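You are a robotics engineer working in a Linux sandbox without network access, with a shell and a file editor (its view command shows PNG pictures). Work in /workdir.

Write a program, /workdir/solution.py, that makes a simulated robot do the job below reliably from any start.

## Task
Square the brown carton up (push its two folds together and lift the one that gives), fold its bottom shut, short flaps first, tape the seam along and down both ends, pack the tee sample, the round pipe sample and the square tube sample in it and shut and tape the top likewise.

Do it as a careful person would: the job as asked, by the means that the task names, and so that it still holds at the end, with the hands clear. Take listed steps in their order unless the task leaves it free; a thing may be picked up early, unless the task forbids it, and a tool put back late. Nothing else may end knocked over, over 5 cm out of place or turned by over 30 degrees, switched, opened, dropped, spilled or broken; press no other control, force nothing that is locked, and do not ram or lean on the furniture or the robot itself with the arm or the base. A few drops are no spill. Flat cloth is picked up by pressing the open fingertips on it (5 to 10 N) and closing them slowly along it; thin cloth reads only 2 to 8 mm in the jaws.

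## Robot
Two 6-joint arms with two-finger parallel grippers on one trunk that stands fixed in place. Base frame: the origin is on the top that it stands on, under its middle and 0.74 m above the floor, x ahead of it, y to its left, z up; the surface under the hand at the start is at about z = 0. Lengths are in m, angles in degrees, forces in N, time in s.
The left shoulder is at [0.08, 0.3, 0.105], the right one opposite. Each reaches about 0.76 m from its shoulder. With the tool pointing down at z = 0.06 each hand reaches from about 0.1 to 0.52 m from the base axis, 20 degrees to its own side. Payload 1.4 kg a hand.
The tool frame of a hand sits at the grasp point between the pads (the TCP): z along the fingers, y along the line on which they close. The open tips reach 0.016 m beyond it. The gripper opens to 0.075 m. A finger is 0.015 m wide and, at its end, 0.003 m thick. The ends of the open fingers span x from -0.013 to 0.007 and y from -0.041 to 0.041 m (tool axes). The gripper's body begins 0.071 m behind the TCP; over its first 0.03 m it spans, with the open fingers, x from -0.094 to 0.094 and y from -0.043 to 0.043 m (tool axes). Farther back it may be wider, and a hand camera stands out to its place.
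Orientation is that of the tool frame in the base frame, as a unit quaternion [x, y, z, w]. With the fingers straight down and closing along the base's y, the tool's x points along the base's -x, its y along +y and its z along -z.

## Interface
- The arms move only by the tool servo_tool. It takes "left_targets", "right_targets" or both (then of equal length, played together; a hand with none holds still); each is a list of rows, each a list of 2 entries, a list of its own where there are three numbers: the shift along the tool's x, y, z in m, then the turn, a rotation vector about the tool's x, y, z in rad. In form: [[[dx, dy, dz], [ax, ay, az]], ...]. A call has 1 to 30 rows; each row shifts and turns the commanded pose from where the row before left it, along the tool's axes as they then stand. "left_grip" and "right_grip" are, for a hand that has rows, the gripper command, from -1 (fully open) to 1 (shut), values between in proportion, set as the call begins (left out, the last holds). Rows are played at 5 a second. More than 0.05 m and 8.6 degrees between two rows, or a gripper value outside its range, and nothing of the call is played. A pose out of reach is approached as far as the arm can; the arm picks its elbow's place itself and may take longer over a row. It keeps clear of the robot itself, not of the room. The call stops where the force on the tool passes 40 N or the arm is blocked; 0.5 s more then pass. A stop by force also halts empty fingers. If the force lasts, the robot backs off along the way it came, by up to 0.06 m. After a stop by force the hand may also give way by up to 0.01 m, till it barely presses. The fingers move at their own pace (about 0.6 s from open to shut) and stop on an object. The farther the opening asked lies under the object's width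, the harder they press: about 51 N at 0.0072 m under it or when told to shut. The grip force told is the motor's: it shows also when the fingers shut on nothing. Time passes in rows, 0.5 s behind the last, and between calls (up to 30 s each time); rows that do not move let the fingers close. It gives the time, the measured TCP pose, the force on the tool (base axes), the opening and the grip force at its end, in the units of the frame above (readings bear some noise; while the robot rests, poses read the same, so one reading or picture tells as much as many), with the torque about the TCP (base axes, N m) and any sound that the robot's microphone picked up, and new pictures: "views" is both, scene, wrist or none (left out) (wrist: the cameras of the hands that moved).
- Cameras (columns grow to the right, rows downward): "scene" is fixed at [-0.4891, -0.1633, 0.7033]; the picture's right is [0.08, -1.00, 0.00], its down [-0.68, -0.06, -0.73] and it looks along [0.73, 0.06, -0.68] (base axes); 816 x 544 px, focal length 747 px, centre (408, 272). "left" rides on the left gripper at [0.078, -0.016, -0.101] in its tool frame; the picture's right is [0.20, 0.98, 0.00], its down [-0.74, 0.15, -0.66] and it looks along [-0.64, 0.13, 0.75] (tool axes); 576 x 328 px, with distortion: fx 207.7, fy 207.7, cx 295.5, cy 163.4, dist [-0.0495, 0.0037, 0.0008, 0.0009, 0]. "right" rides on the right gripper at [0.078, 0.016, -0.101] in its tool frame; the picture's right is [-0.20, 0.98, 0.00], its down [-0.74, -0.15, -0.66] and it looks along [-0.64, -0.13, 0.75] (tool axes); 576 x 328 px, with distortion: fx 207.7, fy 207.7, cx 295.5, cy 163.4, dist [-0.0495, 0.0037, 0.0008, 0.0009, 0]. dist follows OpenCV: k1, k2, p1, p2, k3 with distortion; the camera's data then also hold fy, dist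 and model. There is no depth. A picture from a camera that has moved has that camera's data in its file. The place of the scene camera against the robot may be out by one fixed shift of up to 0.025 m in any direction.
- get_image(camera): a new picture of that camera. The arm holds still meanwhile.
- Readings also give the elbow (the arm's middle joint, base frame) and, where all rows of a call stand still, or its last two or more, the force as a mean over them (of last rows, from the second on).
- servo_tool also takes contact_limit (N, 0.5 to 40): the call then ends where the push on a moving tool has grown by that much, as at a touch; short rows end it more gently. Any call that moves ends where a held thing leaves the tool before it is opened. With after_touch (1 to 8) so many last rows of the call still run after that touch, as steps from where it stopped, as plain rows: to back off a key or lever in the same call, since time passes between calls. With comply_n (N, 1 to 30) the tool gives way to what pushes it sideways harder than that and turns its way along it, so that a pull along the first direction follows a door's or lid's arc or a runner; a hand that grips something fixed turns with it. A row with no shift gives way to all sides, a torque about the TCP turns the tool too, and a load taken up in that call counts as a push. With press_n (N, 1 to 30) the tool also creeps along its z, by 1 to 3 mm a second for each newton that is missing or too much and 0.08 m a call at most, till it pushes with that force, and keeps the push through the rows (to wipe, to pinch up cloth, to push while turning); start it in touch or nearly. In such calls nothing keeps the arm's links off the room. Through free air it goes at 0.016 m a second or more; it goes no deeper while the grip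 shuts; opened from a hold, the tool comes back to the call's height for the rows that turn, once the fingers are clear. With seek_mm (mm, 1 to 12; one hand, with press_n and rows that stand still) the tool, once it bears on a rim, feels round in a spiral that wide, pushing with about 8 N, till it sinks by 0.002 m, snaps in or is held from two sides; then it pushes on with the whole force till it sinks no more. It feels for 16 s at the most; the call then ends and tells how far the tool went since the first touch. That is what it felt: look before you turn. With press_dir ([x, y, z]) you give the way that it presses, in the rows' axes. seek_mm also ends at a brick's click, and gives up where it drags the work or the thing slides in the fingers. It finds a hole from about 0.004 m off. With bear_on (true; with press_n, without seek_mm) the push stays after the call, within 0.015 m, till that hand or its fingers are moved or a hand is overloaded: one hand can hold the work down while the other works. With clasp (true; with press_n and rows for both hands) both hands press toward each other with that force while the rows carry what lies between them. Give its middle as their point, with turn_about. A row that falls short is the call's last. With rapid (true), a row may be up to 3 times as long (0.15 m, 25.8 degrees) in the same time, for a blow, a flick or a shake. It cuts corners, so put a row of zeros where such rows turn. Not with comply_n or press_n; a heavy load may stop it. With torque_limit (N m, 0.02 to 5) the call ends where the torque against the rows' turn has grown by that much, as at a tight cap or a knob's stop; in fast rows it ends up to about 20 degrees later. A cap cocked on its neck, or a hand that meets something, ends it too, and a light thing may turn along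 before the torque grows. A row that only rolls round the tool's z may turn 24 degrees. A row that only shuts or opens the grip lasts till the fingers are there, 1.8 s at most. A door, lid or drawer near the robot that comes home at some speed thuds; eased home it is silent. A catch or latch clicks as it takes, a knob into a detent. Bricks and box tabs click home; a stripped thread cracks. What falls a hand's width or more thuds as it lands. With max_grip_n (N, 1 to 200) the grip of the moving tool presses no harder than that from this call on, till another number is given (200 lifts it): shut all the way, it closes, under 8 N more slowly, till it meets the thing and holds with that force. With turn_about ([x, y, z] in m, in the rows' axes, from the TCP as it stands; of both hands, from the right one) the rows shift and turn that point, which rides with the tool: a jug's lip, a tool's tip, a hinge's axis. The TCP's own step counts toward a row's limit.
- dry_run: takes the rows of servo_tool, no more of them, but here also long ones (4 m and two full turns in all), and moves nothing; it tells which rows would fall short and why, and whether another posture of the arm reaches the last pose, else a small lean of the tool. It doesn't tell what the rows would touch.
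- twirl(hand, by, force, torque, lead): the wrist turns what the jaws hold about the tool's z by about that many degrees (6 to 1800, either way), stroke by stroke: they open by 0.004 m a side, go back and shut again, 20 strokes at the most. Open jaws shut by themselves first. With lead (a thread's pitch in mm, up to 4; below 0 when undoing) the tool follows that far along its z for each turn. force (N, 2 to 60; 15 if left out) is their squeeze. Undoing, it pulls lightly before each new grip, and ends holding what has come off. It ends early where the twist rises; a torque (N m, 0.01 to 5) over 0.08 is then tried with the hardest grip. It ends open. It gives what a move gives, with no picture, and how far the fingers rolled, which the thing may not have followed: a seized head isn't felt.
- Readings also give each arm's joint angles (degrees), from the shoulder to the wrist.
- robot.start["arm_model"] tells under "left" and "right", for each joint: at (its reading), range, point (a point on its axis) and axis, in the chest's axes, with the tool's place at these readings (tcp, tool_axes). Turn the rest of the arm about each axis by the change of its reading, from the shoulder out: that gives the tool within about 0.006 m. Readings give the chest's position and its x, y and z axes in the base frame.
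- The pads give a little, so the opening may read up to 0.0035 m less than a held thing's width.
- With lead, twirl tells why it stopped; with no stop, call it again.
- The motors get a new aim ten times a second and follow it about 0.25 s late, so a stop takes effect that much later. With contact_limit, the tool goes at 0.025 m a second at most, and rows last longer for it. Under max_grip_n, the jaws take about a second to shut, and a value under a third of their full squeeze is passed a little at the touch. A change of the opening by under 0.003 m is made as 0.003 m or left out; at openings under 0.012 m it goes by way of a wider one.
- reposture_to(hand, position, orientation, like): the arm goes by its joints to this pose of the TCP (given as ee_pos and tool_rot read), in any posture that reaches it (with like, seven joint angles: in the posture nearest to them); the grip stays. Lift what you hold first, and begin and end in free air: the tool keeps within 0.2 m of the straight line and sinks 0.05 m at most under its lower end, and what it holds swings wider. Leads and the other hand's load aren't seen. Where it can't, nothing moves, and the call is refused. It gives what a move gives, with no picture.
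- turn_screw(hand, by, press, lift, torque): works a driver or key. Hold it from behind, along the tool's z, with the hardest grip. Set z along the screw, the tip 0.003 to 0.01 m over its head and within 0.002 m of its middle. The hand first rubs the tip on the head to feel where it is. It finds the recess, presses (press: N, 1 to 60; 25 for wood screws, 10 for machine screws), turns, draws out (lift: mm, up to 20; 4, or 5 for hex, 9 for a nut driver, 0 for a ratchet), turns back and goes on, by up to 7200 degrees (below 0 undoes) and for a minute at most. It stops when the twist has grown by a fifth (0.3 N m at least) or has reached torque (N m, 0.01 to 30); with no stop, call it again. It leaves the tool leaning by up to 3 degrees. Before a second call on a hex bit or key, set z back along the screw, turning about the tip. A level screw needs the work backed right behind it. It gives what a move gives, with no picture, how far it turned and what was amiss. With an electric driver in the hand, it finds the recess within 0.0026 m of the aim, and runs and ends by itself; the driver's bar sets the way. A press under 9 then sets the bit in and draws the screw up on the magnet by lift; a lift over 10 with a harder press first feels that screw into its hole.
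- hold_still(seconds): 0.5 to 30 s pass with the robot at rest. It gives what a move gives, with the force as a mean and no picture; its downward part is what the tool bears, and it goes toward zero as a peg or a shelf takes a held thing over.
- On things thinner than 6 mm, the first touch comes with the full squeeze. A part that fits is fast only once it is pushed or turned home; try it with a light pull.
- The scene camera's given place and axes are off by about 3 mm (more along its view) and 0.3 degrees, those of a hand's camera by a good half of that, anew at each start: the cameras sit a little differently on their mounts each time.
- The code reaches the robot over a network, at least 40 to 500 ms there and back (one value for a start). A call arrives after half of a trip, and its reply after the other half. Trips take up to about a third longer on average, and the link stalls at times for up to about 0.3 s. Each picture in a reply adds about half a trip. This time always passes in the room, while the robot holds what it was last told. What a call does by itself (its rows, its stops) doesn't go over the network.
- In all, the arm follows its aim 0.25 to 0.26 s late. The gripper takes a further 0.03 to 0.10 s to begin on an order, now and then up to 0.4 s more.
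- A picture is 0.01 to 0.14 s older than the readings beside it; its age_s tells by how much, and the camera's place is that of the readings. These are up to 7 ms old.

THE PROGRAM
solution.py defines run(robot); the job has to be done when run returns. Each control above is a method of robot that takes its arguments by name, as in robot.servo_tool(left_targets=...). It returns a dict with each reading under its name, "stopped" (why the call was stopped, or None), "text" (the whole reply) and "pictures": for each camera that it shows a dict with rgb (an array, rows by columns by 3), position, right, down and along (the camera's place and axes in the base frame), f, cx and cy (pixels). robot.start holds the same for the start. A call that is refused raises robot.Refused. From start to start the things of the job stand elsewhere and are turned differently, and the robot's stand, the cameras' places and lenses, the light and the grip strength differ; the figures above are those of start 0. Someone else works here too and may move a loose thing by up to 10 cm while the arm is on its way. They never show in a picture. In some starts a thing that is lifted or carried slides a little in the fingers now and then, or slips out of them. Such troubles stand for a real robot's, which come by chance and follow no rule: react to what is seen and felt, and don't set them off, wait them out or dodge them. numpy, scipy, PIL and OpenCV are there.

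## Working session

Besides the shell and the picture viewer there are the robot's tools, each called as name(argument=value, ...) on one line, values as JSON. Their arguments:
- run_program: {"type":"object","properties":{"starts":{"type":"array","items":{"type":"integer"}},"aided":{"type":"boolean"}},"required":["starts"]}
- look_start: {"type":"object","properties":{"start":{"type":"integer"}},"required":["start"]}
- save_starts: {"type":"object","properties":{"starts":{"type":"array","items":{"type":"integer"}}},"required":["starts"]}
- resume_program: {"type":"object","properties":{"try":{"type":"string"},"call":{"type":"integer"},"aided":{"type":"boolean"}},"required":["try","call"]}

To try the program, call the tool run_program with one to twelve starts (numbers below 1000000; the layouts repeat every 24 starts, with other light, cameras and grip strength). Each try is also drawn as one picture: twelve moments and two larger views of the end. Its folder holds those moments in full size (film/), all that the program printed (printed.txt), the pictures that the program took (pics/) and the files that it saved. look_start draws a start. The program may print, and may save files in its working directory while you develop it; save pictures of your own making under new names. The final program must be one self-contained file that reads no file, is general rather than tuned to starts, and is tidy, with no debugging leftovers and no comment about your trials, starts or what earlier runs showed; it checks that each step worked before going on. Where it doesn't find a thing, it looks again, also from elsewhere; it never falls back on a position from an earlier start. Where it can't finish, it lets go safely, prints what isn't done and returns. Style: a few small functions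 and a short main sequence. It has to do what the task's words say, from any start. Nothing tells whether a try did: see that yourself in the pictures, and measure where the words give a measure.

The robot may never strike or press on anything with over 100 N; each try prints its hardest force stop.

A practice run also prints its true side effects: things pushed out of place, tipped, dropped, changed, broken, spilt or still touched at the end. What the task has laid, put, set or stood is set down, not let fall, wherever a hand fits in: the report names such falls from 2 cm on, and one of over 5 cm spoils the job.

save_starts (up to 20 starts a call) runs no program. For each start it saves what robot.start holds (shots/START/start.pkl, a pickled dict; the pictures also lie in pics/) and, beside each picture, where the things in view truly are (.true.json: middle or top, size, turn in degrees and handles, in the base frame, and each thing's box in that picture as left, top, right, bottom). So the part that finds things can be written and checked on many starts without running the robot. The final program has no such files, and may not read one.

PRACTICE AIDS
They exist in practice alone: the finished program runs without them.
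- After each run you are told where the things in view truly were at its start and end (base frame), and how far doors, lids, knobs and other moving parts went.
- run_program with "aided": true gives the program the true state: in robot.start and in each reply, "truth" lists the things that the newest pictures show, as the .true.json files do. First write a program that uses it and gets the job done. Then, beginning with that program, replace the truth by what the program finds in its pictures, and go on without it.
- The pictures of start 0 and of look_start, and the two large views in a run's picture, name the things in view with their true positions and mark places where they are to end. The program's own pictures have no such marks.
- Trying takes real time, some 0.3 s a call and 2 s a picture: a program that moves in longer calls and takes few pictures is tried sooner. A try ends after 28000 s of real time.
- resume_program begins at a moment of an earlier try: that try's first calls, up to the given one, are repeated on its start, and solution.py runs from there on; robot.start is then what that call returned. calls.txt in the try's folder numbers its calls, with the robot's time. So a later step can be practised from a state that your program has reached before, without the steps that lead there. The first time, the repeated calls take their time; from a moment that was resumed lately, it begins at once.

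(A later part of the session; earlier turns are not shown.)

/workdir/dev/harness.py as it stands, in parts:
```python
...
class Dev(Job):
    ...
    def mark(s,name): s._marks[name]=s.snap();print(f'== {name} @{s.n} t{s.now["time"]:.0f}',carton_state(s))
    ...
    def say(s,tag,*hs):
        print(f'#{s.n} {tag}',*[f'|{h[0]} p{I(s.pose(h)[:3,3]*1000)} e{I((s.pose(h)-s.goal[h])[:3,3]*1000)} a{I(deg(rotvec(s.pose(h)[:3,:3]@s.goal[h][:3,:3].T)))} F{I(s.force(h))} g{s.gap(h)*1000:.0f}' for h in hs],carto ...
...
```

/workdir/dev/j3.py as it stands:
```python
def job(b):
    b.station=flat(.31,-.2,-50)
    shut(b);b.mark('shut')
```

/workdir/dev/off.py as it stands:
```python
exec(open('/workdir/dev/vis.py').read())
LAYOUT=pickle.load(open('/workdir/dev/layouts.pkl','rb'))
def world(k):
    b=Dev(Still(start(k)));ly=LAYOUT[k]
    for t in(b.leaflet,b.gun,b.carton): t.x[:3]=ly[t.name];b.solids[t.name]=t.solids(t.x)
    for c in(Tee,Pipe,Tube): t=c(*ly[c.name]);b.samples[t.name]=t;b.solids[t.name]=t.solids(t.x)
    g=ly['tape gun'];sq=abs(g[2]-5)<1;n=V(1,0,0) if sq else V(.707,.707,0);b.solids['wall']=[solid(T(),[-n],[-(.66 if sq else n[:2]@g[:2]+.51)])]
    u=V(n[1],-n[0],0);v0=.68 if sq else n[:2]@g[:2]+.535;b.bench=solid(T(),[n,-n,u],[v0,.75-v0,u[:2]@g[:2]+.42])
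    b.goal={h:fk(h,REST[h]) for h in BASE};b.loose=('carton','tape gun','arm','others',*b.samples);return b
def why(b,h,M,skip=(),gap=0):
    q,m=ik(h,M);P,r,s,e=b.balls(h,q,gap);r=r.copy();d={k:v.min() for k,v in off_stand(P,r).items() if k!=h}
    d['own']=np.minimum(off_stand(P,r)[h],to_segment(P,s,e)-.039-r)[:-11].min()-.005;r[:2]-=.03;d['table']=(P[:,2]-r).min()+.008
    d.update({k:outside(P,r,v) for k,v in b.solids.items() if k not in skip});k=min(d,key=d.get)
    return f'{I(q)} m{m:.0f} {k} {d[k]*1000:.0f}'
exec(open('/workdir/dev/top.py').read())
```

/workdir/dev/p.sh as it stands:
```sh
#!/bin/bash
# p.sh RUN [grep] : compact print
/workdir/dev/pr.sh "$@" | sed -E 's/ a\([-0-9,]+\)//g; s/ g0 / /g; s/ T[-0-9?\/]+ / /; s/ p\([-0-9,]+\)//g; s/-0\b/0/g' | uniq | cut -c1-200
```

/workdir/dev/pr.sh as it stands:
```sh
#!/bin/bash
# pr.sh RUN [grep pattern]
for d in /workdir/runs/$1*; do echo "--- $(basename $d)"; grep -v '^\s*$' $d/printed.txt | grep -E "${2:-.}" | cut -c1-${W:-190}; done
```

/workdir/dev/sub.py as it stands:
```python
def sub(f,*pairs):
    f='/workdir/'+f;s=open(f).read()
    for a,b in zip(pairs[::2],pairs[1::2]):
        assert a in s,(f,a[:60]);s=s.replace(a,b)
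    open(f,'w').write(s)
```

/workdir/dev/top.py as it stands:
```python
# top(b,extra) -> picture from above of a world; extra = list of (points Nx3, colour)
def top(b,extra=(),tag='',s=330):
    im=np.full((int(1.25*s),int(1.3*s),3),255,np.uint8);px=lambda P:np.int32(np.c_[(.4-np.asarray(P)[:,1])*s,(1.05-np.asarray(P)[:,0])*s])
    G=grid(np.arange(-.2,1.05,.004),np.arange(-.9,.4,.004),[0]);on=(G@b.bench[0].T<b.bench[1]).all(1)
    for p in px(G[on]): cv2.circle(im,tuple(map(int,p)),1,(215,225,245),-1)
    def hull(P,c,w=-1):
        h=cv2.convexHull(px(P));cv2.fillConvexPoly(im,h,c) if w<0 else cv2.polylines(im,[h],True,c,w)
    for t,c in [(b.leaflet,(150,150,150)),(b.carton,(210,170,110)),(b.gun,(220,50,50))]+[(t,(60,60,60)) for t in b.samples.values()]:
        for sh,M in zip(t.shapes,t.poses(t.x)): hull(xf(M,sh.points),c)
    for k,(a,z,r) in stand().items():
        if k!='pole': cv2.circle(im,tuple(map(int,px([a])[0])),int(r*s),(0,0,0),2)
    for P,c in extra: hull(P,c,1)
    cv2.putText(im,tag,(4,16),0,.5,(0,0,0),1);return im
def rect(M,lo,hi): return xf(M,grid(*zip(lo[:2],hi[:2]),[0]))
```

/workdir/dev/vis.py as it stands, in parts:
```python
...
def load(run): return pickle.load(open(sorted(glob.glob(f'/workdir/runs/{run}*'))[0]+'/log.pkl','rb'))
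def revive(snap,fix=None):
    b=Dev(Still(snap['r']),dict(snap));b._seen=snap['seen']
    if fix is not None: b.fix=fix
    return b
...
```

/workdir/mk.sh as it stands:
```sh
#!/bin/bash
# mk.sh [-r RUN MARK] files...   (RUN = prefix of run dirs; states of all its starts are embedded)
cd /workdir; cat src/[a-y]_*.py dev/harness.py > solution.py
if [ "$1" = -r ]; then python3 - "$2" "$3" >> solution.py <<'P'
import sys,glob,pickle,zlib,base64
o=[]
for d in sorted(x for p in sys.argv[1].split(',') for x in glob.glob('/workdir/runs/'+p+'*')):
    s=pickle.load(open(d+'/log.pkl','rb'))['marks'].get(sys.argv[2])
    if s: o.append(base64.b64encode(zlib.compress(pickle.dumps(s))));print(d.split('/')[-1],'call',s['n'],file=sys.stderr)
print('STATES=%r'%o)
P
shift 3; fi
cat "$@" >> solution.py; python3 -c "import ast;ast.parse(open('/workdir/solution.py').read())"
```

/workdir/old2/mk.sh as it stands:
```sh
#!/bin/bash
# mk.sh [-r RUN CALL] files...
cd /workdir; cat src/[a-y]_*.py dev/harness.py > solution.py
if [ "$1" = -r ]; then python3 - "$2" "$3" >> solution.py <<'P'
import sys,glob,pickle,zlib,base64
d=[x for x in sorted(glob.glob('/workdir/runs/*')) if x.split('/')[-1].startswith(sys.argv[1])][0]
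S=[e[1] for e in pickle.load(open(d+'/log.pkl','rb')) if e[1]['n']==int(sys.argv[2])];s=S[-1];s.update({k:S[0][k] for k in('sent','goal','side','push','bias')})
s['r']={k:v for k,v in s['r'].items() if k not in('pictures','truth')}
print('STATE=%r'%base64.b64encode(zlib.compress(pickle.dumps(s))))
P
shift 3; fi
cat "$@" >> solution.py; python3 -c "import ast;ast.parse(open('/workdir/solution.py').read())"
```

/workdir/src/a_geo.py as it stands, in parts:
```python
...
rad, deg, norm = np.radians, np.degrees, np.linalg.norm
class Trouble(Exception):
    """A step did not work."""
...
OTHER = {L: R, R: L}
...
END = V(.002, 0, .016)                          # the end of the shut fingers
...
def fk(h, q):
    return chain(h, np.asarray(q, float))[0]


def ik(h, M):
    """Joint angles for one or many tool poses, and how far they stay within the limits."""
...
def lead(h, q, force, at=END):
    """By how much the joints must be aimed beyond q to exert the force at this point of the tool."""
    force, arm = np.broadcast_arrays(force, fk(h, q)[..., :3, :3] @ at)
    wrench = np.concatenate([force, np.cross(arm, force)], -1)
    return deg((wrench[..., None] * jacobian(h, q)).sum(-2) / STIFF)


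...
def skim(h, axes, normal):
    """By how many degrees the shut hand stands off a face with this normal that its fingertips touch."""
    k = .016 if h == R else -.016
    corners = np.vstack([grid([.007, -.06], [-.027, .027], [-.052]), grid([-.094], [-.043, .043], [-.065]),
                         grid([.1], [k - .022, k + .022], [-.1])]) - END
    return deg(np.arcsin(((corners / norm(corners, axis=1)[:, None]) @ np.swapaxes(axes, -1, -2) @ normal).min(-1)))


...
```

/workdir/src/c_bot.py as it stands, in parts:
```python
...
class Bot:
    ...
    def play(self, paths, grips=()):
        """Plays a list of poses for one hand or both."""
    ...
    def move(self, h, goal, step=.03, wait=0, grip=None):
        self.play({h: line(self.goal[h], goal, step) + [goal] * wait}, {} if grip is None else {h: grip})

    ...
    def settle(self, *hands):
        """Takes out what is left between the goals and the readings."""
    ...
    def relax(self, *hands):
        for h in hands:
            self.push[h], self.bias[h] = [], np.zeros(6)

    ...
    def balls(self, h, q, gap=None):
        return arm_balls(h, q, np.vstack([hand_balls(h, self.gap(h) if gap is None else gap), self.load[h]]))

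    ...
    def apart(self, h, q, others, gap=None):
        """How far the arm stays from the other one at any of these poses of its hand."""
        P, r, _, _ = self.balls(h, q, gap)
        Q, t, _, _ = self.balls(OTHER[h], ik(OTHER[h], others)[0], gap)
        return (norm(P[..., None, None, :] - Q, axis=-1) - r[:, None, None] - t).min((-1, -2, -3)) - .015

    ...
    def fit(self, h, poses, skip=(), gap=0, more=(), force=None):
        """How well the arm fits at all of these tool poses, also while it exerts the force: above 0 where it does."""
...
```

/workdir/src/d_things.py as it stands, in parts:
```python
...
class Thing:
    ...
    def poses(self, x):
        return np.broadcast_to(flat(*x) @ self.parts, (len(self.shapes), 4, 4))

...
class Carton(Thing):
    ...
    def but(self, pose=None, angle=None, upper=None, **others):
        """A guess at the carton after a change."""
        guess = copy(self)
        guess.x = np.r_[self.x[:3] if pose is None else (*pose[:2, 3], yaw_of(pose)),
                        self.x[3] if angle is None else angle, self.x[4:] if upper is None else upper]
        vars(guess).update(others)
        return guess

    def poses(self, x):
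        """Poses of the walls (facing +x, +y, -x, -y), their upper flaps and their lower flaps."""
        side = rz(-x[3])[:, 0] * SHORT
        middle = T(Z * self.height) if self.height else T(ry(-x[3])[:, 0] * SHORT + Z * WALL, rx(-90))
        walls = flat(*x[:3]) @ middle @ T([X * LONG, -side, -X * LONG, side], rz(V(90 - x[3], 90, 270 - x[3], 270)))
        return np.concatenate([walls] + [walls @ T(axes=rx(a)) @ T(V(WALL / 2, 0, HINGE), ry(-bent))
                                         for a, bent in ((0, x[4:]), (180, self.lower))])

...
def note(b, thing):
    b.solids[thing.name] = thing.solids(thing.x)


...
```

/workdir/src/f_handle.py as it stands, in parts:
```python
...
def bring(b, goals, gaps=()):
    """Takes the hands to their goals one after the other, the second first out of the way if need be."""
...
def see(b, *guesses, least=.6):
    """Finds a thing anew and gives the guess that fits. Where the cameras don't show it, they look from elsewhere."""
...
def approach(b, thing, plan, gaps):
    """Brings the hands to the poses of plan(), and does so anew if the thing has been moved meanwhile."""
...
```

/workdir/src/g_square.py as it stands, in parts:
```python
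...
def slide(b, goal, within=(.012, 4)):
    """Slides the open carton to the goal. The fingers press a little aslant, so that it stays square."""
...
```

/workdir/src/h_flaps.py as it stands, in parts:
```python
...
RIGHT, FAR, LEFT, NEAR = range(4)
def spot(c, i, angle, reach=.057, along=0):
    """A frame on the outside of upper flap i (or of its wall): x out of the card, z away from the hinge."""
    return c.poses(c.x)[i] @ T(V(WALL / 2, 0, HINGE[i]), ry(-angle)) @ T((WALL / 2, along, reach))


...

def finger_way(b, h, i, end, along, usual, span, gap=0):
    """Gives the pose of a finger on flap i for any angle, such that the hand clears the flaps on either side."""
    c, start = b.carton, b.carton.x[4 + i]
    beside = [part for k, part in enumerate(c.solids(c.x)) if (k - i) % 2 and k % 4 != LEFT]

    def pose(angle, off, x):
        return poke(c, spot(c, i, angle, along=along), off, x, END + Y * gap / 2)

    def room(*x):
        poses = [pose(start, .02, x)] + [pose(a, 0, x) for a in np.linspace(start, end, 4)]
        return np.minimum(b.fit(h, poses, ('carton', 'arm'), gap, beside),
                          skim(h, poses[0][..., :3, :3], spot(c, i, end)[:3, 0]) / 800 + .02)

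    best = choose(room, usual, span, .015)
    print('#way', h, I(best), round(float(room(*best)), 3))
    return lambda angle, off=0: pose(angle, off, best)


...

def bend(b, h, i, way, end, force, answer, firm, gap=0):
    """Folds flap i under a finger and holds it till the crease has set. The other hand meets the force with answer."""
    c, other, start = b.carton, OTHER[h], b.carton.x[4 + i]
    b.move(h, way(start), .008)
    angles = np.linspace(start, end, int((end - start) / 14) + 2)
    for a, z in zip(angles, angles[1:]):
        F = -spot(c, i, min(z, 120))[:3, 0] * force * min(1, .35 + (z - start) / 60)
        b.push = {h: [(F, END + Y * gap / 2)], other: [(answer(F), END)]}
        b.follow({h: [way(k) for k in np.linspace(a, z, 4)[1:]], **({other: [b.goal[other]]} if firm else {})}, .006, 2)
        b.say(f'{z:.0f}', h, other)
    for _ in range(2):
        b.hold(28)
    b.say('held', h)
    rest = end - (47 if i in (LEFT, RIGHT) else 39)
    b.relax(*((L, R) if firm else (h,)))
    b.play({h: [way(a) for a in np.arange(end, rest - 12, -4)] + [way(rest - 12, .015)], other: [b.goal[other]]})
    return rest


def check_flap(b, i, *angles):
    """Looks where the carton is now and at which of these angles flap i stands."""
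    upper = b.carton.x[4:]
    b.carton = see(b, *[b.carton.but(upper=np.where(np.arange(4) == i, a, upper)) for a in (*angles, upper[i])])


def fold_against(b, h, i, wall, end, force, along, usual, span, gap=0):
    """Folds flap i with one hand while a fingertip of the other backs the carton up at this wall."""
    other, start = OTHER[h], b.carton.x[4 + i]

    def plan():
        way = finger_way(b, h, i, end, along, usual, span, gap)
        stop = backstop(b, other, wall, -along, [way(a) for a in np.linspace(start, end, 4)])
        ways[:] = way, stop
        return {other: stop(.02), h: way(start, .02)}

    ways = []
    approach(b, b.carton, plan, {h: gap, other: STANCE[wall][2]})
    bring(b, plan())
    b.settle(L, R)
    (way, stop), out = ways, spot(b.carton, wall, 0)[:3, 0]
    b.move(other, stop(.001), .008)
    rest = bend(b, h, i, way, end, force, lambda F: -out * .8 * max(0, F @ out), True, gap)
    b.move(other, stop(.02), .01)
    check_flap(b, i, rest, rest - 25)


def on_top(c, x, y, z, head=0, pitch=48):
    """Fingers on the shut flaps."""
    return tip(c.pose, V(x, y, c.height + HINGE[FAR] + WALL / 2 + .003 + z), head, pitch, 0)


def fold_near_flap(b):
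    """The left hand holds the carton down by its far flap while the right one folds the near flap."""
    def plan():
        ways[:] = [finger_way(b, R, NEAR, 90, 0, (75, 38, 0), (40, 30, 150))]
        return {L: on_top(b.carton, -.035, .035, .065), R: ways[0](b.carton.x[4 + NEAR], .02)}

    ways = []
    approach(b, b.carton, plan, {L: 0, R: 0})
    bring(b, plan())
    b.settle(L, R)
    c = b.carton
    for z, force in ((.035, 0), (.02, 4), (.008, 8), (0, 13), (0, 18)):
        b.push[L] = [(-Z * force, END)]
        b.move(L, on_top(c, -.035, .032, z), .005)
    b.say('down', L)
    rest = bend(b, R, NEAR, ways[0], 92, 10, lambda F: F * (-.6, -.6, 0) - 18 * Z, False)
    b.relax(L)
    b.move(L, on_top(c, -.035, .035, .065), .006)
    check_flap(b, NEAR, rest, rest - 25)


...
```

View /workdir/viz/a.png

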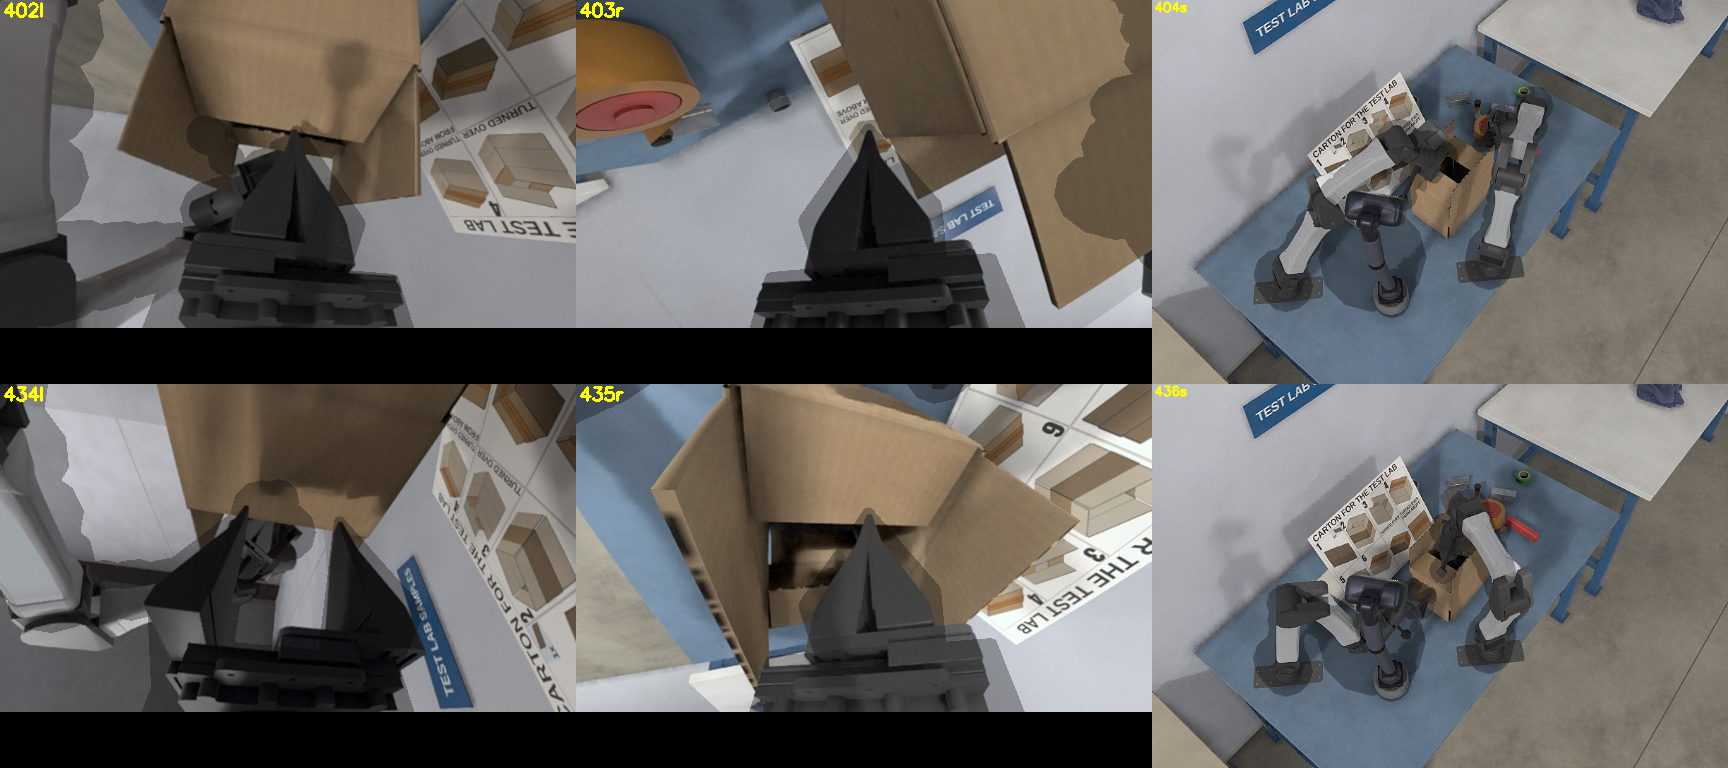

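```bash
cd /workdir
python3 - <<'E'
import sys;sys.path.insert(0,'dev')
from sub import sub
s=open('src/h_flaps.py').read()
i=s.index('def fold_near_flap')
s=s[:i]+'''def fold_held(b, i, end, force, hold, usual, span):
    """The right hand folds flap i while the left one holds the carton down at this point of its top."""
    def plan():
        ways[:] = [finger_way(b, R, i, end, 0, usual, span)]
        return {L: on_top(b.carton, *hold, .065), R: ways[0](b.carton.x[4 + i], .02)}

    ways = []
    approach(b, b.carton, plan, {L: 0, R: 0})
    bring(b, plan())
    b.settle(L, R)
    c = b.carton
    for z, push in ((.035, 0), (.02, 4), (.008, 8), (0, 13), (0, 17)):
        b.push[L] = [(-Z * push, END)]
        b.move(L, on_top(c, *hold, z), .005)
    b.say('down', L)
    bend(b, R, i, ways[0], end, force, lambda F: F * (-.6, -.6, 0) - 17 * Z, False)
    b.relax(L)
    b.move(L, on_top(c, *hold, .065), .006)
    check_flap(b, i, end)


def shut(b):
    """Folds the upper flaps in. The short ones go first, and well past flat, since they spring back."""
    for _ in range(14):
        flaps = b.carton.x[4:]
        if flaps[RIGHT] > 35:
            slide(b, b.station, (.025, 7))
        if flaps[RIGHT] < 35:
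            fold_against(b, R, RIGHT, LEFT, 120, 7, 0, (20, 70, 0), (50, 15, 180))
        elif flaps[LEFT] < 35:
            fold_against(b, L, LEFT, RIGHT, 110, 6.5, 0, (0, 62, 0), (20, 15, 20))
        elif flaps[LEFT] < 85:
            fold_against(b, R, LEFT, LEFT, 152, 7, 0, (107, 76, 90), (60, 25, 180))
        elif flaps[RIGHT] < 85:
            fold_held(b, RIGHT, 155, 7, (-.098, 0), (20, 70, 0), (50, 15, 180))
        elif flaps[FAR] < 38:
            fold_against(b, L, FAR, NEAR, 92, 10, .03, (0, 40, 0), (10, 22, 10), .04)
        elif flaps[NEAR] < 38:
            fold_held(b, NEAR, 92, 10, (-.035, .033), (75, 38, 0), (40, 30, 150))
        else:
            return
    raise Trouble('the flaps do not stay folded')
'''
open('src/h_flaps.py','w').write(s)
sub('src/h_flaps.py',
"""    rest = end - (47 if i in (LEFT, RIGHT) else 39)
    b.relax(*((L, R) if firm else (h,)))
    b.play({h: [way(a) for a in np.arange(end, rest - 12, -4)] + [way(rest - 12, .015)], other: [b.goal[other]]})
    return rest
""","""    b.relax(*((L, R) if firm else (h,)))
    free = sprung(end) - 10
    b.play({h: [way(a) for a in np.arange(end, free, -4)] + [way(free, .015)], other: [b.goal[other]]})
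""",
'''def bend(''','''def sprung(angle):
    """Where a flap comes to rest that has been held at this angle."""
    return .78 * angle - 25


def bend(''',
'''def check_flap(b, i, *angles):
    """Looks where the carton is now and at which of these angles flap i stands."""
    upper = b.carton.x[4:]
    b.carton = see(b, *[b.carton.but(upper=np.where(np.arange(4) == i, a, upper)) for a in (*angles, upper[i])])
''','''def check_flap(b, i, end):
    """Looks whether flap i has stayed folded. Where a long one has not, the short ones have been in its way."""
    angles = (sprung(end), 25, 3) if i in (FAR, NEAR) else (sprung(end), 3)
    b.carton = see(b, *[b.carton.but(upper=np.where(np.arange(4) == i, a, b.carton.x[4:])) for a in angles])
    if i in (FAR, NEAR) and b.carton.x[4 + i] < 30:
        b.carton.x[[4 + LEFT, 4 + RIGHT]] = 75
''',
"    rest = bend(b, h, i,","    bend(b, h, i,","check_flap(b, i, rest, rest - 25)","check_flap(b, i, end)",
"        b.say(f'{z:.0f}', h, other)\n","        i % 2 and b.say(f'{z:.0f}', h, other)\n",
"b.say('held', h)","b.say('held', h, other);b.mark(f'held{i}')")
E
./mk.sh -r 073_start12 stood dev/j3.py; python3 dev/mock.py 12 v | grep -v '^  #[0-9]'| uniq | cut -c1-200
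```

```text
START 12 32s
  #way right (28,62,7) 0.015
  #stop left (0,12,0) 0.032
  #way right (28,62,7) 0.015
  #stop left (0,12,0) 0.032
  == held0 @237 t370 
  #way left (-1,59,-1) 0.015
  #stop right (117,23,18) 0.004
  #way left (-1,59,-1) 0.015
  #stop right (117,23,18) 0.004
  == held2 @255 t410 
  #way right (95,70,66) 0.002
  #stop left (-1,-10,0) 0.005
  #way right (95,70,66) 0.002
  #stop left (-1,-10,0) 0.005
     dry 
  == held2 @275 t449 
  #way right (30,64,14) 0.012
  ! guard #289 left -0.013
  ! guard #297 right -0.021
  ! guard #299 right -0.022
  ! guard #301 right -0.015
  == held0 @314 t503 
  ! guard #314 right -0.023
  ! guard #316 left -0.021
  #way left (0,40,0) 0.02
  #stop right (85,53,88) 0.011
  #way left (0,40,0) 0.02
  #stop right (85,53,88) 0.011
  == held1 @334 t540 
  #way right (73,50,3) 0.015
  ! guard #348 right -0.012
  ! guard #350 right -0.03
  ! guard #352 right -0.043
  ! guard #354 right -0.046
  ! guard #356 right -0.038
  ! guard #358 right -0.025
  ! guard #360 right -0.02
  ! guard #362 right -0.02
  == held3 @364 t580 
  ! guard #364 right -0.046
  == shut @368 t586 
  == end @368 t586 073_start12 call 220
```

```bash
cd /workdir && cat > dev/t.py <<'E'
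exec(open('/workdir/dev/off.py').read())
b=revive(load('073')['marks']['stood']);c=b.carton;c.x[:3]=(.31,-.2,-50)
c.x[4:]=(90,50,90,0);note(b,c)
def pair(b,h,M,O):
    P,r,_,_=b.balls(h,ik(h,M)[0],0);Q,t,_,_=b.balls(OTHER[h],ik(OTHER[h],O)[0],0);D=norm(P[:,None]-Q,axis=-1)-r[:,None]-t;i,j=np.unravel_index(D.argmin(),D.shape);return int(i),int(j),round(D.min()*1000)
for i,end,hold,us,sp in((NEAR,92,(-.035,.033),(75,38,0),(40,30,150)),(RIGHT,155,(-.098,0),(20,70,0),(50,15,180))):
    way=finger_way(b,R,i,end,0,us,sp);O=on_top(c,*hold,0)
    for a in np.linspace(c.x[4+i]*(i==0),end,5):
        M=way(a);q=ik(R,M)[0];F=-spot(c,i,min(a,120))[:3,0]*10;M2=fk(R,q+lead(R,q,F))
        print(round(a),why(b,R,M2,('carton',)),pair(b,R,M,O),pair(b,R,M2,O))
E
python3 dev/t.py
```

```text
#way right (79,41,12) 0.016
0 (-7,-44,110,64,-32,-13) m18 own 76 (4, 5, 54) (0, 5, 42)
23 (2,-41,112,60,-23,-6) m25 own 76 (4, 5, 34) (2, 5, 26)
46 (8,-40,117,59,-17,-2) m29 own 66 (4, 5, 12) (4, 5, 2)
69 (11,-40,122,59,-13,0) m29 own 48 (4, 5, -5) (4, 5, -5)
92 (12,-41,129,58,-11,0) m30 own 26 (4, 5, -11) (4, 5, 13)
#way right (14,78,35) -0.01
90 (8,-2,92,86,9,79) m2 table 124 (6, 4, 18) (6, 4, 21)
106 (7,-2,97,80,12,78) m8 table 124 (6, 4, 22) (6, 4, 38)
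122 (6,-2,100,74,14,78) m14 table 124 (6, 4, 32) (6, 4, 58)
139 (4,-2,102,71,13,76) m17 table 124 (6, 4, 47) (6, 4, 72)
155 (2,0,103,68,13,73) m20 tape gun 116 (6, 4, 62) (6, 4, 88)
```

```bash
cd /workdir && python3 - <<'E'
import sys;sys.path.insert(0,'dev')
from sub import sub
sub('src/h_flaps.py',
"def finger_way(b, h, i, end, along, usual, span, gap=0):","def finger_way(b, h, i, end, along, usual, span, gap=0, other=None):",
"""        return np.minimum(b.fit(h, poses, ('carton', 'arm'), gap, beside),
                          skim(h, poses[0][..., :3, :3], spot(c, i, end)[:3, 0]) / 800 + .02)
""","""        gaps = [b.apart(h, ik(h, M)[0], [other], 0) + .015 for M in poses[2:] if other is not None]
        return np.min(gaps + [b.fit(h, poses, ('carton', 'arm'), gap, beside),
                              skim(h, poses[0][..., :3, :3], spot(c, i, end)[:3, 0]) / 800 + .02], 0)
""",
"ways[:] = [finger_way(b, R, i, end, 0, usual, span)]","ways[:] = [finger_way(b, R, i, end, .012 * (i == NEAR), usual, span, other=on_top(b.carton, *hold, 0))]",
"(-.035, .033)","(-.04, .033)")
E
./mk.sh -r 073_start12 stood dev/j3.py; python3 dev/mock.py 12 v | grep -v '^  #[0-9]'| uniq | cut -c1-200 | tail -24
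```

```text
  #way left (-1,59,-1) 0.015
  #stop right (117,23,18) 0.004
  == held2 @255 t410 
  #way right (95,70,66) 0.002
  #stop left (-1,-10,0) 0.005
  #way right (95,70,66) 0.002
  #stop left (-1,-10,0) 0.005
     dry 
  == held2 @275 t449 
  #way right (32,66,6) 0.008
  ! guard #296 right -0.014
  ! guard #298 right -0.016
  == held0 @312 t503 
  ! guard #312 right -0.015
  ! guard #314 left -0.013
  #way left (0,40,0) 0.02
  #stop right (85,53,88) 0.011
  #way left (0,40,0) 0.02
  #stop right (85,53,88) 0.011
  == held1 @331 t541 
  #way right (71,46,35) 0.015
  == held3 @357 t579 
  == shut @360 t585 
  == end @360 t585 073_start12 call 220
```

resume_program(try="073_start12", call=220, aided=true)

```text
start 12: the program ran to its end; ended at 725 s after 239 calls; force stops 0; side effects: none; picture: runs/075_start12/film.png
truly, at the start (base frame, m): tee sample middle [0.763, -0.298, 0.018], turned 95.0 degrees; brown carton inside top [0.145, -0.155, 0.079], turned -72.0 degrees; round pipe sample middle [0.749, -0.124, 0.019], turned 77.0 degrees; square tube sample middle [0.68, -0.454, 0.015], turned -110.0 degrees; brown carton back top flap middle [0.318, -0.257, 0.011], turned to 0.0 degrees (shut 90.0, open 0.0); brown carton back wall middle [0.233, -0.284, 0.011], turned to 178.0 degrees (shut 90.0, open 0.0); red tape gun middle [0.471, -0.48, 0.029], turned 50.0 degrees; leaflet middle [0.466, 0.017, 0.133], turned -43.0 degrees; brown carton front top flap middle [0.273, -0.114, 0.002], turned to 0.0 degrees (shut 90.0, open 0.0); brown carton back bottom flap middle [0.149, -0.311, 0.011], turned to 0.0 degrees (shut 90.0, open 0.0); brown carton left top flap middle [0.258, -0.082, 0.008], turned to 0.0 degrees (shut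 90.0, open 0.0); brown carton left wall middle [0.177, -0.108, 0.008], turned to 2.0 degrees (shut 90.0, open 0.0); brown carton front bottom flap middle [0.103, -0.168, 0.002], turned to 0.0 degrees (shut 90.0, open 0.0); brown carton left bottom flap middle [0.096, -0.133, 0.008], turned to 0.0 degrees (shut 90.0, open 0.0)
truly, at the end (base frame, m): brown carton middle [0.239, -0.261, 0.127], turned -45.0 degrees; tee sample middle [0.763, -0.298, 0.018], turned 95.0 degrees; round pipe sample middle [0.749, -0.124, 0.019], turned 77.0 degrees; square tube sample middle [0.68, -0.454, 0.015], turned -110.0 degrees; brown carton front bottom flap middle [0.261, -0.239, 0.2], turned to 53.2 degrees (shut 90.0, open 0.0); brown carton back bottom flap middle [0.331, -0.178, 0.2], turned to 53.3 degrees (shut 90.0, open 0.0); brown carton right bottom flap middle [0.349, -0.259, 0.17], turned to 95.0 degrees (shut 90.0, open 0.0); brown carton left bottom flap middle [0.242, -0.157, 0.17], turned to 95.4 degrees (shut 90.0, open 0.0); brown carton back wall middle [0.352, -0.156, 0.127], turned to 92.6 degrees (shut 90.0, open 0.0); brown carton left wall middle [0.216, -0.129, 0.127], turned to 87.4 degrees (shut 90.0, open 0.0); brown carton right wall middle [0.375, -0.287, 0.127], turned to 87.4 degrees (shut 90.0, open 0.0); brown carton front top flap middle [0.24, -0.26, 0.038], turned to 2.0 degrees (shut 90.0, open 0.0); brown carton back top flap middle [0.352, -0.156, 0.038], turned to 0.6 degrees (shut 90.0, open 0.0); brown carton left top flap middle [0.217, -0.13, 0.042], turned to 0.8 degrees (shut 90.0, open 0.0); leaflet middle [0.465, 0.017, 0.133], turned -43.0 degrees; red tape gun middle [0.557, -0.414, 0.029], turned 41.0 degrees
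truly, parts that move: brown carton back top flap turns from 90 (shut) to 0 (open) degrees: 0 at the start, -0.3 to 4.8 on the way, 0.6 at the end; brown carton back wall turns from 90 (shut) to 0 (open) degrees: 178 at the start, 89.5 to 178 on the way, 92.6 at the end; brown carton front top flap turns from 90 (shut) to 0 (open) degrees: 0 at the start, 0 to 2.6 on the way, 2 at the end; brown carton back bottom flap turns from 90 (shut) to 0 (open) degrees: 0 at the start, -0.2 to 90.6 on the way, 53.3 at the end; brown carton left top flap turns from 90 (shut) to 0 (open) degrees: 0 at the start, 0 to 1 on the way, 0.8 at the end; brown carton left wall turns from 90 (shut) to 0 (open) degrees: 2 at the start, 2 to 90.5 on the way, 87.4 at the end; brown carton front bottom flap turns from 90 (shut) to 0 (open) degrees: 0 at the start, 0 to 90.4 on the way, 53.2 at the end; brown carton left bottom flap turns from 90 (shut) to 0 (open) degrees: 0 at the start, 0 to 157.5 on the way, 95.4 at the end
```

```bash
cd /workdir && dev/p.sh 075; cat dev/p30.py dev/gun2.py dev/p31.py
```

```text
--- 075_start12
#way right (28,62,7) 0.015
#stop left (0,12,0) 0.032
#225 find carton 3v 0.85 (299,-187,-50,91,1,0,0,1)  err (1,1)(0,0)
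#way right (24,60,4) 0.015
#stop left (0,12,0) 0.032
#244 held |r e(2,-3,1) F(2,3,6) |l e(0,-1,1) F(0,2,-1) g60 W90.5 B0/118/0/0 C(296,-190,126)(-51,0,-90)
== held0 @244 t381 W90.5 B0/118/0/0 C(296,-190,126)(-51,0,-90)
#249 find carton 3v 0.82 (298,-189,-51,90,69,1,-1,1) err (2,1)(0,0)
#way left (0,59,0) 0.014
#stop right (120,31,23) 0.002
#254 find carton 3v 0.81 (297,-190,-52,88,69,1,-1,1)  err (1,0)(-1,-2)
#way left (-2,59,1) 0.014
#stop right (119,28,19) 0.001
#274 held |l e(-1,4,0) F(2,-3,3) |r e(0,1,3) F(-3,3,-1) W87.4 B115/70/0/0 C(296,-192,127)(-50,0,-90)
== held2 @274 t433 W87.4 B115/70/0/0 C(296,-192,127)(-50,0,-90)
#279 find carton 3v 0.83 (296,-192,-50,92,69,0,61,1) err (0,-1)(0,-1)
#way right (95,70,67) 0.001
#stop left (0,-10,0) 0.004
#285 find carton 3v 0.84 (298,-190,-50,92,69,0,61,0)  err (2,1)(0,0)
#way right (97,71,70) 0.001
#stop left (0,-10,0) 0.004
   dry every row is in reach
#306 held |r e(-1,1,-2) F(5,-2,3) |l e(0,-1,-1) F(-1,-1,-5) g60 W87.5 B158/70/0/0 C(296,-192,127)(-50,0,-90)
== held2 @306 t487 W87.5 B158/70/0/0 C(296,-192,127)(-50,0,-90)
#312 find carton 3v 0.85 (297,-191,-49,92,69,-1,94,1) err (1,1)(1,0)
#way right (33,67,8) 0.008
#319 find carton 3v 0.83 (297,-191,-49,93,70,0,94,1)  err (1,1)(0,0)
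#way right (31,66,5) 0.008
#337 down |l e(-8,10,-11) F(0,0,19) W87.5 B96/70/0/0 C(296,-192,126)(-50,0,-90)
#354 held |r e(4,2,-2) F(-1,4,4) |l e(-9,11,-13) F(1,-2,18) W87.5 B96/157/0/0 C(296,-193,126)(-50,0,-90)
== held0 @354 t558 W87.5 B96/157/0/0 C(296,-193,126)(-50,0,-90)
#361 find carton 3v 0.86 (298,-192,-50,93,96,0,94,1) err (2,1)(0,0)
#way left (0,40,0) 0.02
#stop right (83,52,83) 0.01
#366 find carton 3v 0.74 (316,-178,-60,91,96,0,94,1)  err (-1,1)(0,-1)
#way left (0,40,0) 0.02
#stop right (87,37,-84) 0.015
#371 find carton 3v 0.85 (318,-178,-60,92,96,-1,94,2)  err (2,2)(0,-1)
#way left (0,40,0) 0.02
#stop right (87,33,-77) 0.015
#379 13 |l e(0,-7,-1) F(10,-6,8) g40 |r e(2,0,2) F(-4,-4,2) W87.4 B96/95/0/10 C(317,-182,127)(-61,0,-90)
#380 26 |l e(3,-1,0) F(12,-4,10) g41 |r e(0,2,0) F(-5,-4,1) W88.8 B96/95/0/16 C(315,-180,127)(-61,0,-90)
#383 39 |l e(-11,-3,-8) F(5,0,4) g40 |r e(0,2,-2) F(-3,-2,-1) W90.4 B96/95/0/51 C(314,-179,126)(-61,0,-90)
#385 52 |l e(-7,0,-8) F(6,-6,8) g40 |r e(-1,2,-2) F(-4,0,-3) W90.5 B96/95/0/62 C(315,-178,127)(-61,0,-90)
#387 66 |l e(5,9,-4) F(6,-4,11) g40 |r e(0,0,-1) F(0,0,-3) W90.5 B96/95/0/63 C(314,-179,126)(-61,0,-90)
#389 79 |l e(11,7,0) F(3,3,5) g40 |r e(0,-2,-2) F(0,-1,-5) W90.4 B96/95/0/73 C(314,-179,126)(-61,0,-90)
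#391 92 |l e(-1,-3,3) F(3,-4,10) g40 |r e(-1,-2,-1) F(1,-1,-3) W90.4 B96/95/0/91 C(313,-179,126)(-61,0,-90)
#393 held |l e(-3,-4,3) F(2,-3,9) g40 |r e(0,-2,0) F(0,-1,-3) W90.4 B96/95/0/91 C(314,-179,126)(-61,0,-90)
== held1 @393 t624 W90.4 B96/95/0/91 C(314,-179,126)(-61,0,-90)
#398 find carton 3v 0.81 (315,-178,-62,89,96,50,94,3) err (1,1)(0,-1)
#pins {'left': ('(0,20,0)', 0.024), 'right': ('(129,31,-174)', 0.014)}
#404 find carton 3v 0.86 (315,-179,-61,89,96,51,94,0)  err (2,0)(0,0)
#409 pin |l e(0,-1,2) F(-4,9,-1) |r e(-1,1,-1) F(3,-7,-2) W90.3 B96/95/0/53 C(314,-180,127)(-61,0,-90)
#410 pin |l e(-1,-1,2) F(-2,9,-2) |r e(-1,0,5) F(-3,3,-1) W90.3 B96/95/0/53 C(315,-188,129)(-58,-2,-90)
#411 pin |l e(-2,-2,3) F(-2,10,-2) |r e(-1,0,4) F(-3,3,-1) W90.3 B95/95/0/53 C(312,-199,129)(-52,-2,-90)
#416 find carton 3v 0.89 (312,-199,-52,90,96,52,94,0)  err (1,0)(0,0)
#way right (75,37,25) 0.015
#421 find carton 3v 0.88 (313,-198,-52,90,96,53,94,1)  err (2,1)(0,1)
#way right (76,36,24) 0.015
#431 down |l e(0,1,-6) F(-2,3,16) W87.4 B95/95/1/90 C(296,-208,126)(-45,0,-90)
#434 14 |r e(5,-1,2) F(-3,-6,6) |l e(1,3,-6) F(0,5,16) W87.4 B95/95/23/90 C(300,-203,126)(-45,0,-90)
#435 27 |r e(2,-1,0) F(-4,-9,6) |l e(1,3,-6) F(1,6,15) W87.4 B95/95/32/90 C(300,-203,126)(-45,0,-90)
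#437 40 |r e(1,0,-3) F(-3,-7,7) |l e(1,3,-6) F(3,3,17) W87.4 B95/95/47/90 C(300,-204,126)(-45,0,-90)
#439 53 |r e(-1,-1,-4) F(-1,-7,8) |l e(1,3,-6) F(2,5,15) W87.4 B95/95/59/90 C(300,-204,126)(-45,0,-90)
#443 66 |r e(-3,-2,-9) F(1,-4,7) |l e(0,2,-6) F(0,2,17) W87.4 B95/95/77/90 C(298,-206,126)(-45,0,-90)
#447 79 |r e(-9,-1,-8) F(0,-1,7) |l e(0,2,-6) F(0,1,18) W87.4 B95/95/88/90 C(298,-206,126)(-45,0,-90)
#449 92 |r e(-3,0,1) F(1,-3,9) |l e(2,4,-7) F(-2,4,15) W87.4 B95/95/90/90 C(298,-206,126)(-45,0,-90)
#453 held |r e(0,1,1) F(-1,-3,7) |l e(2,3,-7) F(-2,3,15) W87.4 B95/95/90/90 C(298,-206,126)(-45,0,-90)
== held3 @453 t718 W87.4 B95/95/90/90 C(298,-206,126)(-45,0,-90)
#459 find carton 3v 0.76 (294,-206,-45,95,96,53,94,48) err (-1,2)(0,2)
== shut @459 t725 W87.4 B95/95/53/53 C(296,-208,127)(-45,0,-90)
== end @459 t725 W87.4 B95/95/53/53 C(296,-208,127)(-45,0,-90)
def job(b):
    H=.177
    b.look('scene');S=stand(b,flat(.308,-.198,-48));standing(b,S,H+.045,[]);y=yaw_of(S);Q=S@T((0,0,H+.0025),rz(180));t=Q[:3,0]
    corr=Q[:3,:3]@V(0,.006,.002);SG=-4
    def g(x,z,a): M=shift(Q@gun_at(x,z,a)@GRASP,*corr);return T(M[:3,3],rot(t*rad(SG))@M[:3,:3])
    lt=lambda x,yy,z,A:T(xf(S,(x,yy,H+.0025+z))+SAG[L]+Z*.002,A)@TIP
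    A1=pointing(y,45,0);A2=pointing(y-33,45,0)
    b.relax(L);b.move(L,lt(-.085,0,.07,pointing(y,30,0)));b.move(L,lt(-.045,0,.065,pointing(y,36,0)),grip=-.9);b.settle(L);b.move(L,lt(-.04,0,.04,pointing(y,40,0)),.01)
    for z,F,gr in((.025,4,-.6),(.01,10,-.3),(0,15,-.1),(0,19,-.1)):
        b.push[L]=[(V(0,0,-F),END)];b.play({L:line(b.goal[L],lt(-.04,0,z,A1),.004)},{L:gr})
    b.say('hold',L);standing(b,S,H,[])
    b.travel(R,g(-.16,-.06,94));b.settle(R);RO=GI[:3,3]
    def ro():
        N=inv(Q)@shift(b.pose(R),*-corr);return (T(N[:3,3],rx(-SG)@N[:3,:3])@GI)[:3,3]
    def go(x,z,a,F,tag,**kw):
        b.push[R]=[WEIGHT,(t*F[0]-Z*F[1],RO)];b.play({R:line(b.goal[R],g(x,z,a),.006,3)},**kw)
        print(f'#{b.n} {tag} {I((x*1000,z*1000,a))}{F} ro{I(ro()*1000)} err{I(gun_err(b,Q)*1000)} F{I(Q[:3,:3].T@b.force(R))}',carton_state(b)[-30:]);return ro()
    x=go(-.14,-.06,94,(0,0),'near')[0]
    for i in range(2): x=go(x,-.06,94,(7,0),'press')[0]
    go(x,-.022,92,(7,0),'up');x0=x
    for z in np.arange(-.016,.03,.004):
        if go(x,z,90,(6,0),'up')[0]>x0+.014: break
    z=go(x+.036,z+.006,80,(0,9),'top')[2];z=go(x+.062,z,72,(0,11),'top')[2]
    b.relax(L);b.play({L:line(b.goal[L],lt(-.04,0,.025,A1),.01)+line(lt(-.04,0,.025,A1),lt(-.025,.058,.025,A2))},{L:1});b.say('free',L);b.settle(L)
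    b.move(L,lt(-.025,.058,0,A2),.008);b.press(L,(0,0,-17));b.say('side',L)
    for d,a in((.11,66),(.16,62),(.205,60)): z=go(x+d,z,a,(0,10),'top')[2]
    for d in np.arange(.215,.28,.008):
        p=go(x+d,z,58,(0,9),'edge')
        if p[2]<z-.008: break
    x=p[0];z-=.0125
    go(x,z-.012,40,(0,0),'corner')
    for i in range(2): x=go(x,z-.014,38,(-7,0),'wall')[0]
    x=go(x,z-.035,38,(-7,0),'down')[0];go(x,z-.06,38,(-7,0),'down',views='scene')
    for a in(46,54,62,70):
        go(x,z-.06,a,(-6,0),'tilt')
        if 'snap' in b.now['text']: break
    go(x+.025,z-.06,a,(0,0),'off');go(x+.025,.05,60,(0,0),'off');b.relax(L);b.nudge(L,(0,0,.04));b.travel(L,fk(L,V(-45,-25,110,55,0,0)));go(x,.06,80,(0,0),'up')
    b.travel(R,shift(b.mem['gunhome'],0,0,.08));b.move(R,shift(b.mem['gunhome'],0,0,.012),.015);b.push[R]=[];b.move(R,b.mem['gunhome'],.004);b.grip(R,-.6);b.load[R]=np.zeros((0,4));b.nudge(R,(0,0,.08))
    b.travel(L,viewpose(b,L,xf(S,(-.114,0,.15)),S[:3,0]-Z*.5,.22));b.look('scene');b.look('left');b.say('end');print(b.truth['red tape gun'])
    b.travel(R,viewpose(b,R,xf(S,(.114,0,.15)),-S[:3,0]-Z*.7,.22),grip=1);b.look('right')
NAT=T((.141,-.050,.029),rz(-5))
GB=np.array([[0,0,0,.028],[-.05,.025,0,.03],[-.108,.051,0,.058],[-.18,.013,0,.02],[-.22,.013,0,.02],[-.26,.013,0,.02],[-.285,.013,0,.02]])
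GRASP=T((-.205,.014,-.006),down(180));GI=inv(GRASP)
WEIGHT=(V(0,0,4.5),xf(GI,(-.12,.03,0)))
def gun_at(x,z,g): return T((x,0,z),ry(-g)@np.array([[-1,0,0],[0,0,1],[0,1,0.]]))
def gun_err(b,S):
    """true minus read place of the gun's middle, in the frame S"""
    if 'MOCK' in globals() or 'red tape gun' not in b.truth_now: return V(0,0,0)
    return S[:3,:3].T@(V(*b.truth_now['red tape gun']['centre'])-xf(b.pose(R)@GI@inv(NAT),(0,0,.029)))
def take_gun(b):
    M=thing(b,'red tape gun')@NAT@GRASP;b.mem['gunhome']=M
    b.travel(R,shift(M,0,0,.08));b.grip(R,-.6);b.settle(R);b.move(R,M,.015);b.settle(R);b.grip(R,1)
    b.solids.pop('gun');b.load[R]=np.c_[xf(GI,GB[:,:3]),GB[:,3]];b.push[R]=[WEIGHT]
    b.move(R,shift(M,0,0,.08),.015)
def job(b):
    H=.177;b.relax(L,R)
    b.look('scene');S=stand(b,flat(.321,-.192,-38));standing(b,S,H,[]);G=flat(.305,-.205,-50);yp,zp=-.045,.1
    def body(a,c):
        """carton frame rolled by a with its middle c beyond the station"""
        return G@T((0,c,.079*abs(np.sin(rad(a)))+.09*abs(np.cos(rad(a)))),rx(-a))@T((0,0,-.09))
    A=np.arange(0,181,5);arc=lambda a,s:.12*np.sin(rad(a-s))
    c=np.zeros(len(A))
    for i,a in enumerate(A):
        c[i]=np.interp(a,(0,40),(0,-.04)) if a<=40 else -.04+arc(a,41)-arc(40,41) if a<=90 else np.interp(a,(90,105),(-.03,-.045)) if a<=105 else -.045+arc(a,139)-arc(105,139) if a<=145 else np.interp(a,(145,180),(.035,0))
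    keep=dict(b.solids);b.solids['carton']=box(G,(-.114,-.14,0),(.114,.14,.24))
    As=choose(b,R,[(xf(body(a,k),(.135,yp,zp)),-G[:3,0],['arm']) for a,k in list(zip(A,c))[::6]],range(30,100,6),range(12,70,6),range(-180,180,15),gap=0);b.solids=keep
    both=lambda h,C,d=0:T(xf(C,(-.114-d,yp,zp))+SAG[L],pointing(yaw_of(C),22,0))@TIP if h==L else T(xf(C,(.116+d,yp,zp))+SAG[R],As)@TIP
    b.travel(L,both(L,S,.03),grip=1);b.travel(R,both(R,S,.03));b.settle(L);b.settle(R);b.play({h:line(b.goal[h],both(h,S),.01) for h in BASE})
    def go(Cs,tag,F=7,**kw):
        u=Cs[-1][:3,0];b.push={L:[(u*F,END)],R:[(-u*F,END)]};b.play({h:[both(h,k) for k in Cs] for h in BASE},**kw)
        M=None if 'MOCK' in globals() else cpose(b)
        if M is not None: print(b.n,tag,carton_state(b)[-32:],'tips',*[I(xf(inv(M)@b.pose(h),END)*1000) for h in BASE],I(b.force(L)),I(b.force(R)))
    go([S]*2,'clasp');go(line(S,G,.008,2),'slide')
    for i in range(1,len(A),3):
        P=[body(A[i-1],c[i-1])]
        for j in range(i,i+3): P+=line(P[-1],body(A[j],c[j]),.008,3)
        go(P[1:],str(A[i+2]),views='scene' if i%9==4 else 'none')
    b.relax(L,R);E=body(180,0);b.play({h:[b.goal[h]]*2+line(b.goal[h],both(h,E,.025),.008) for h in BASE},views='scene');b.say('out')
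```

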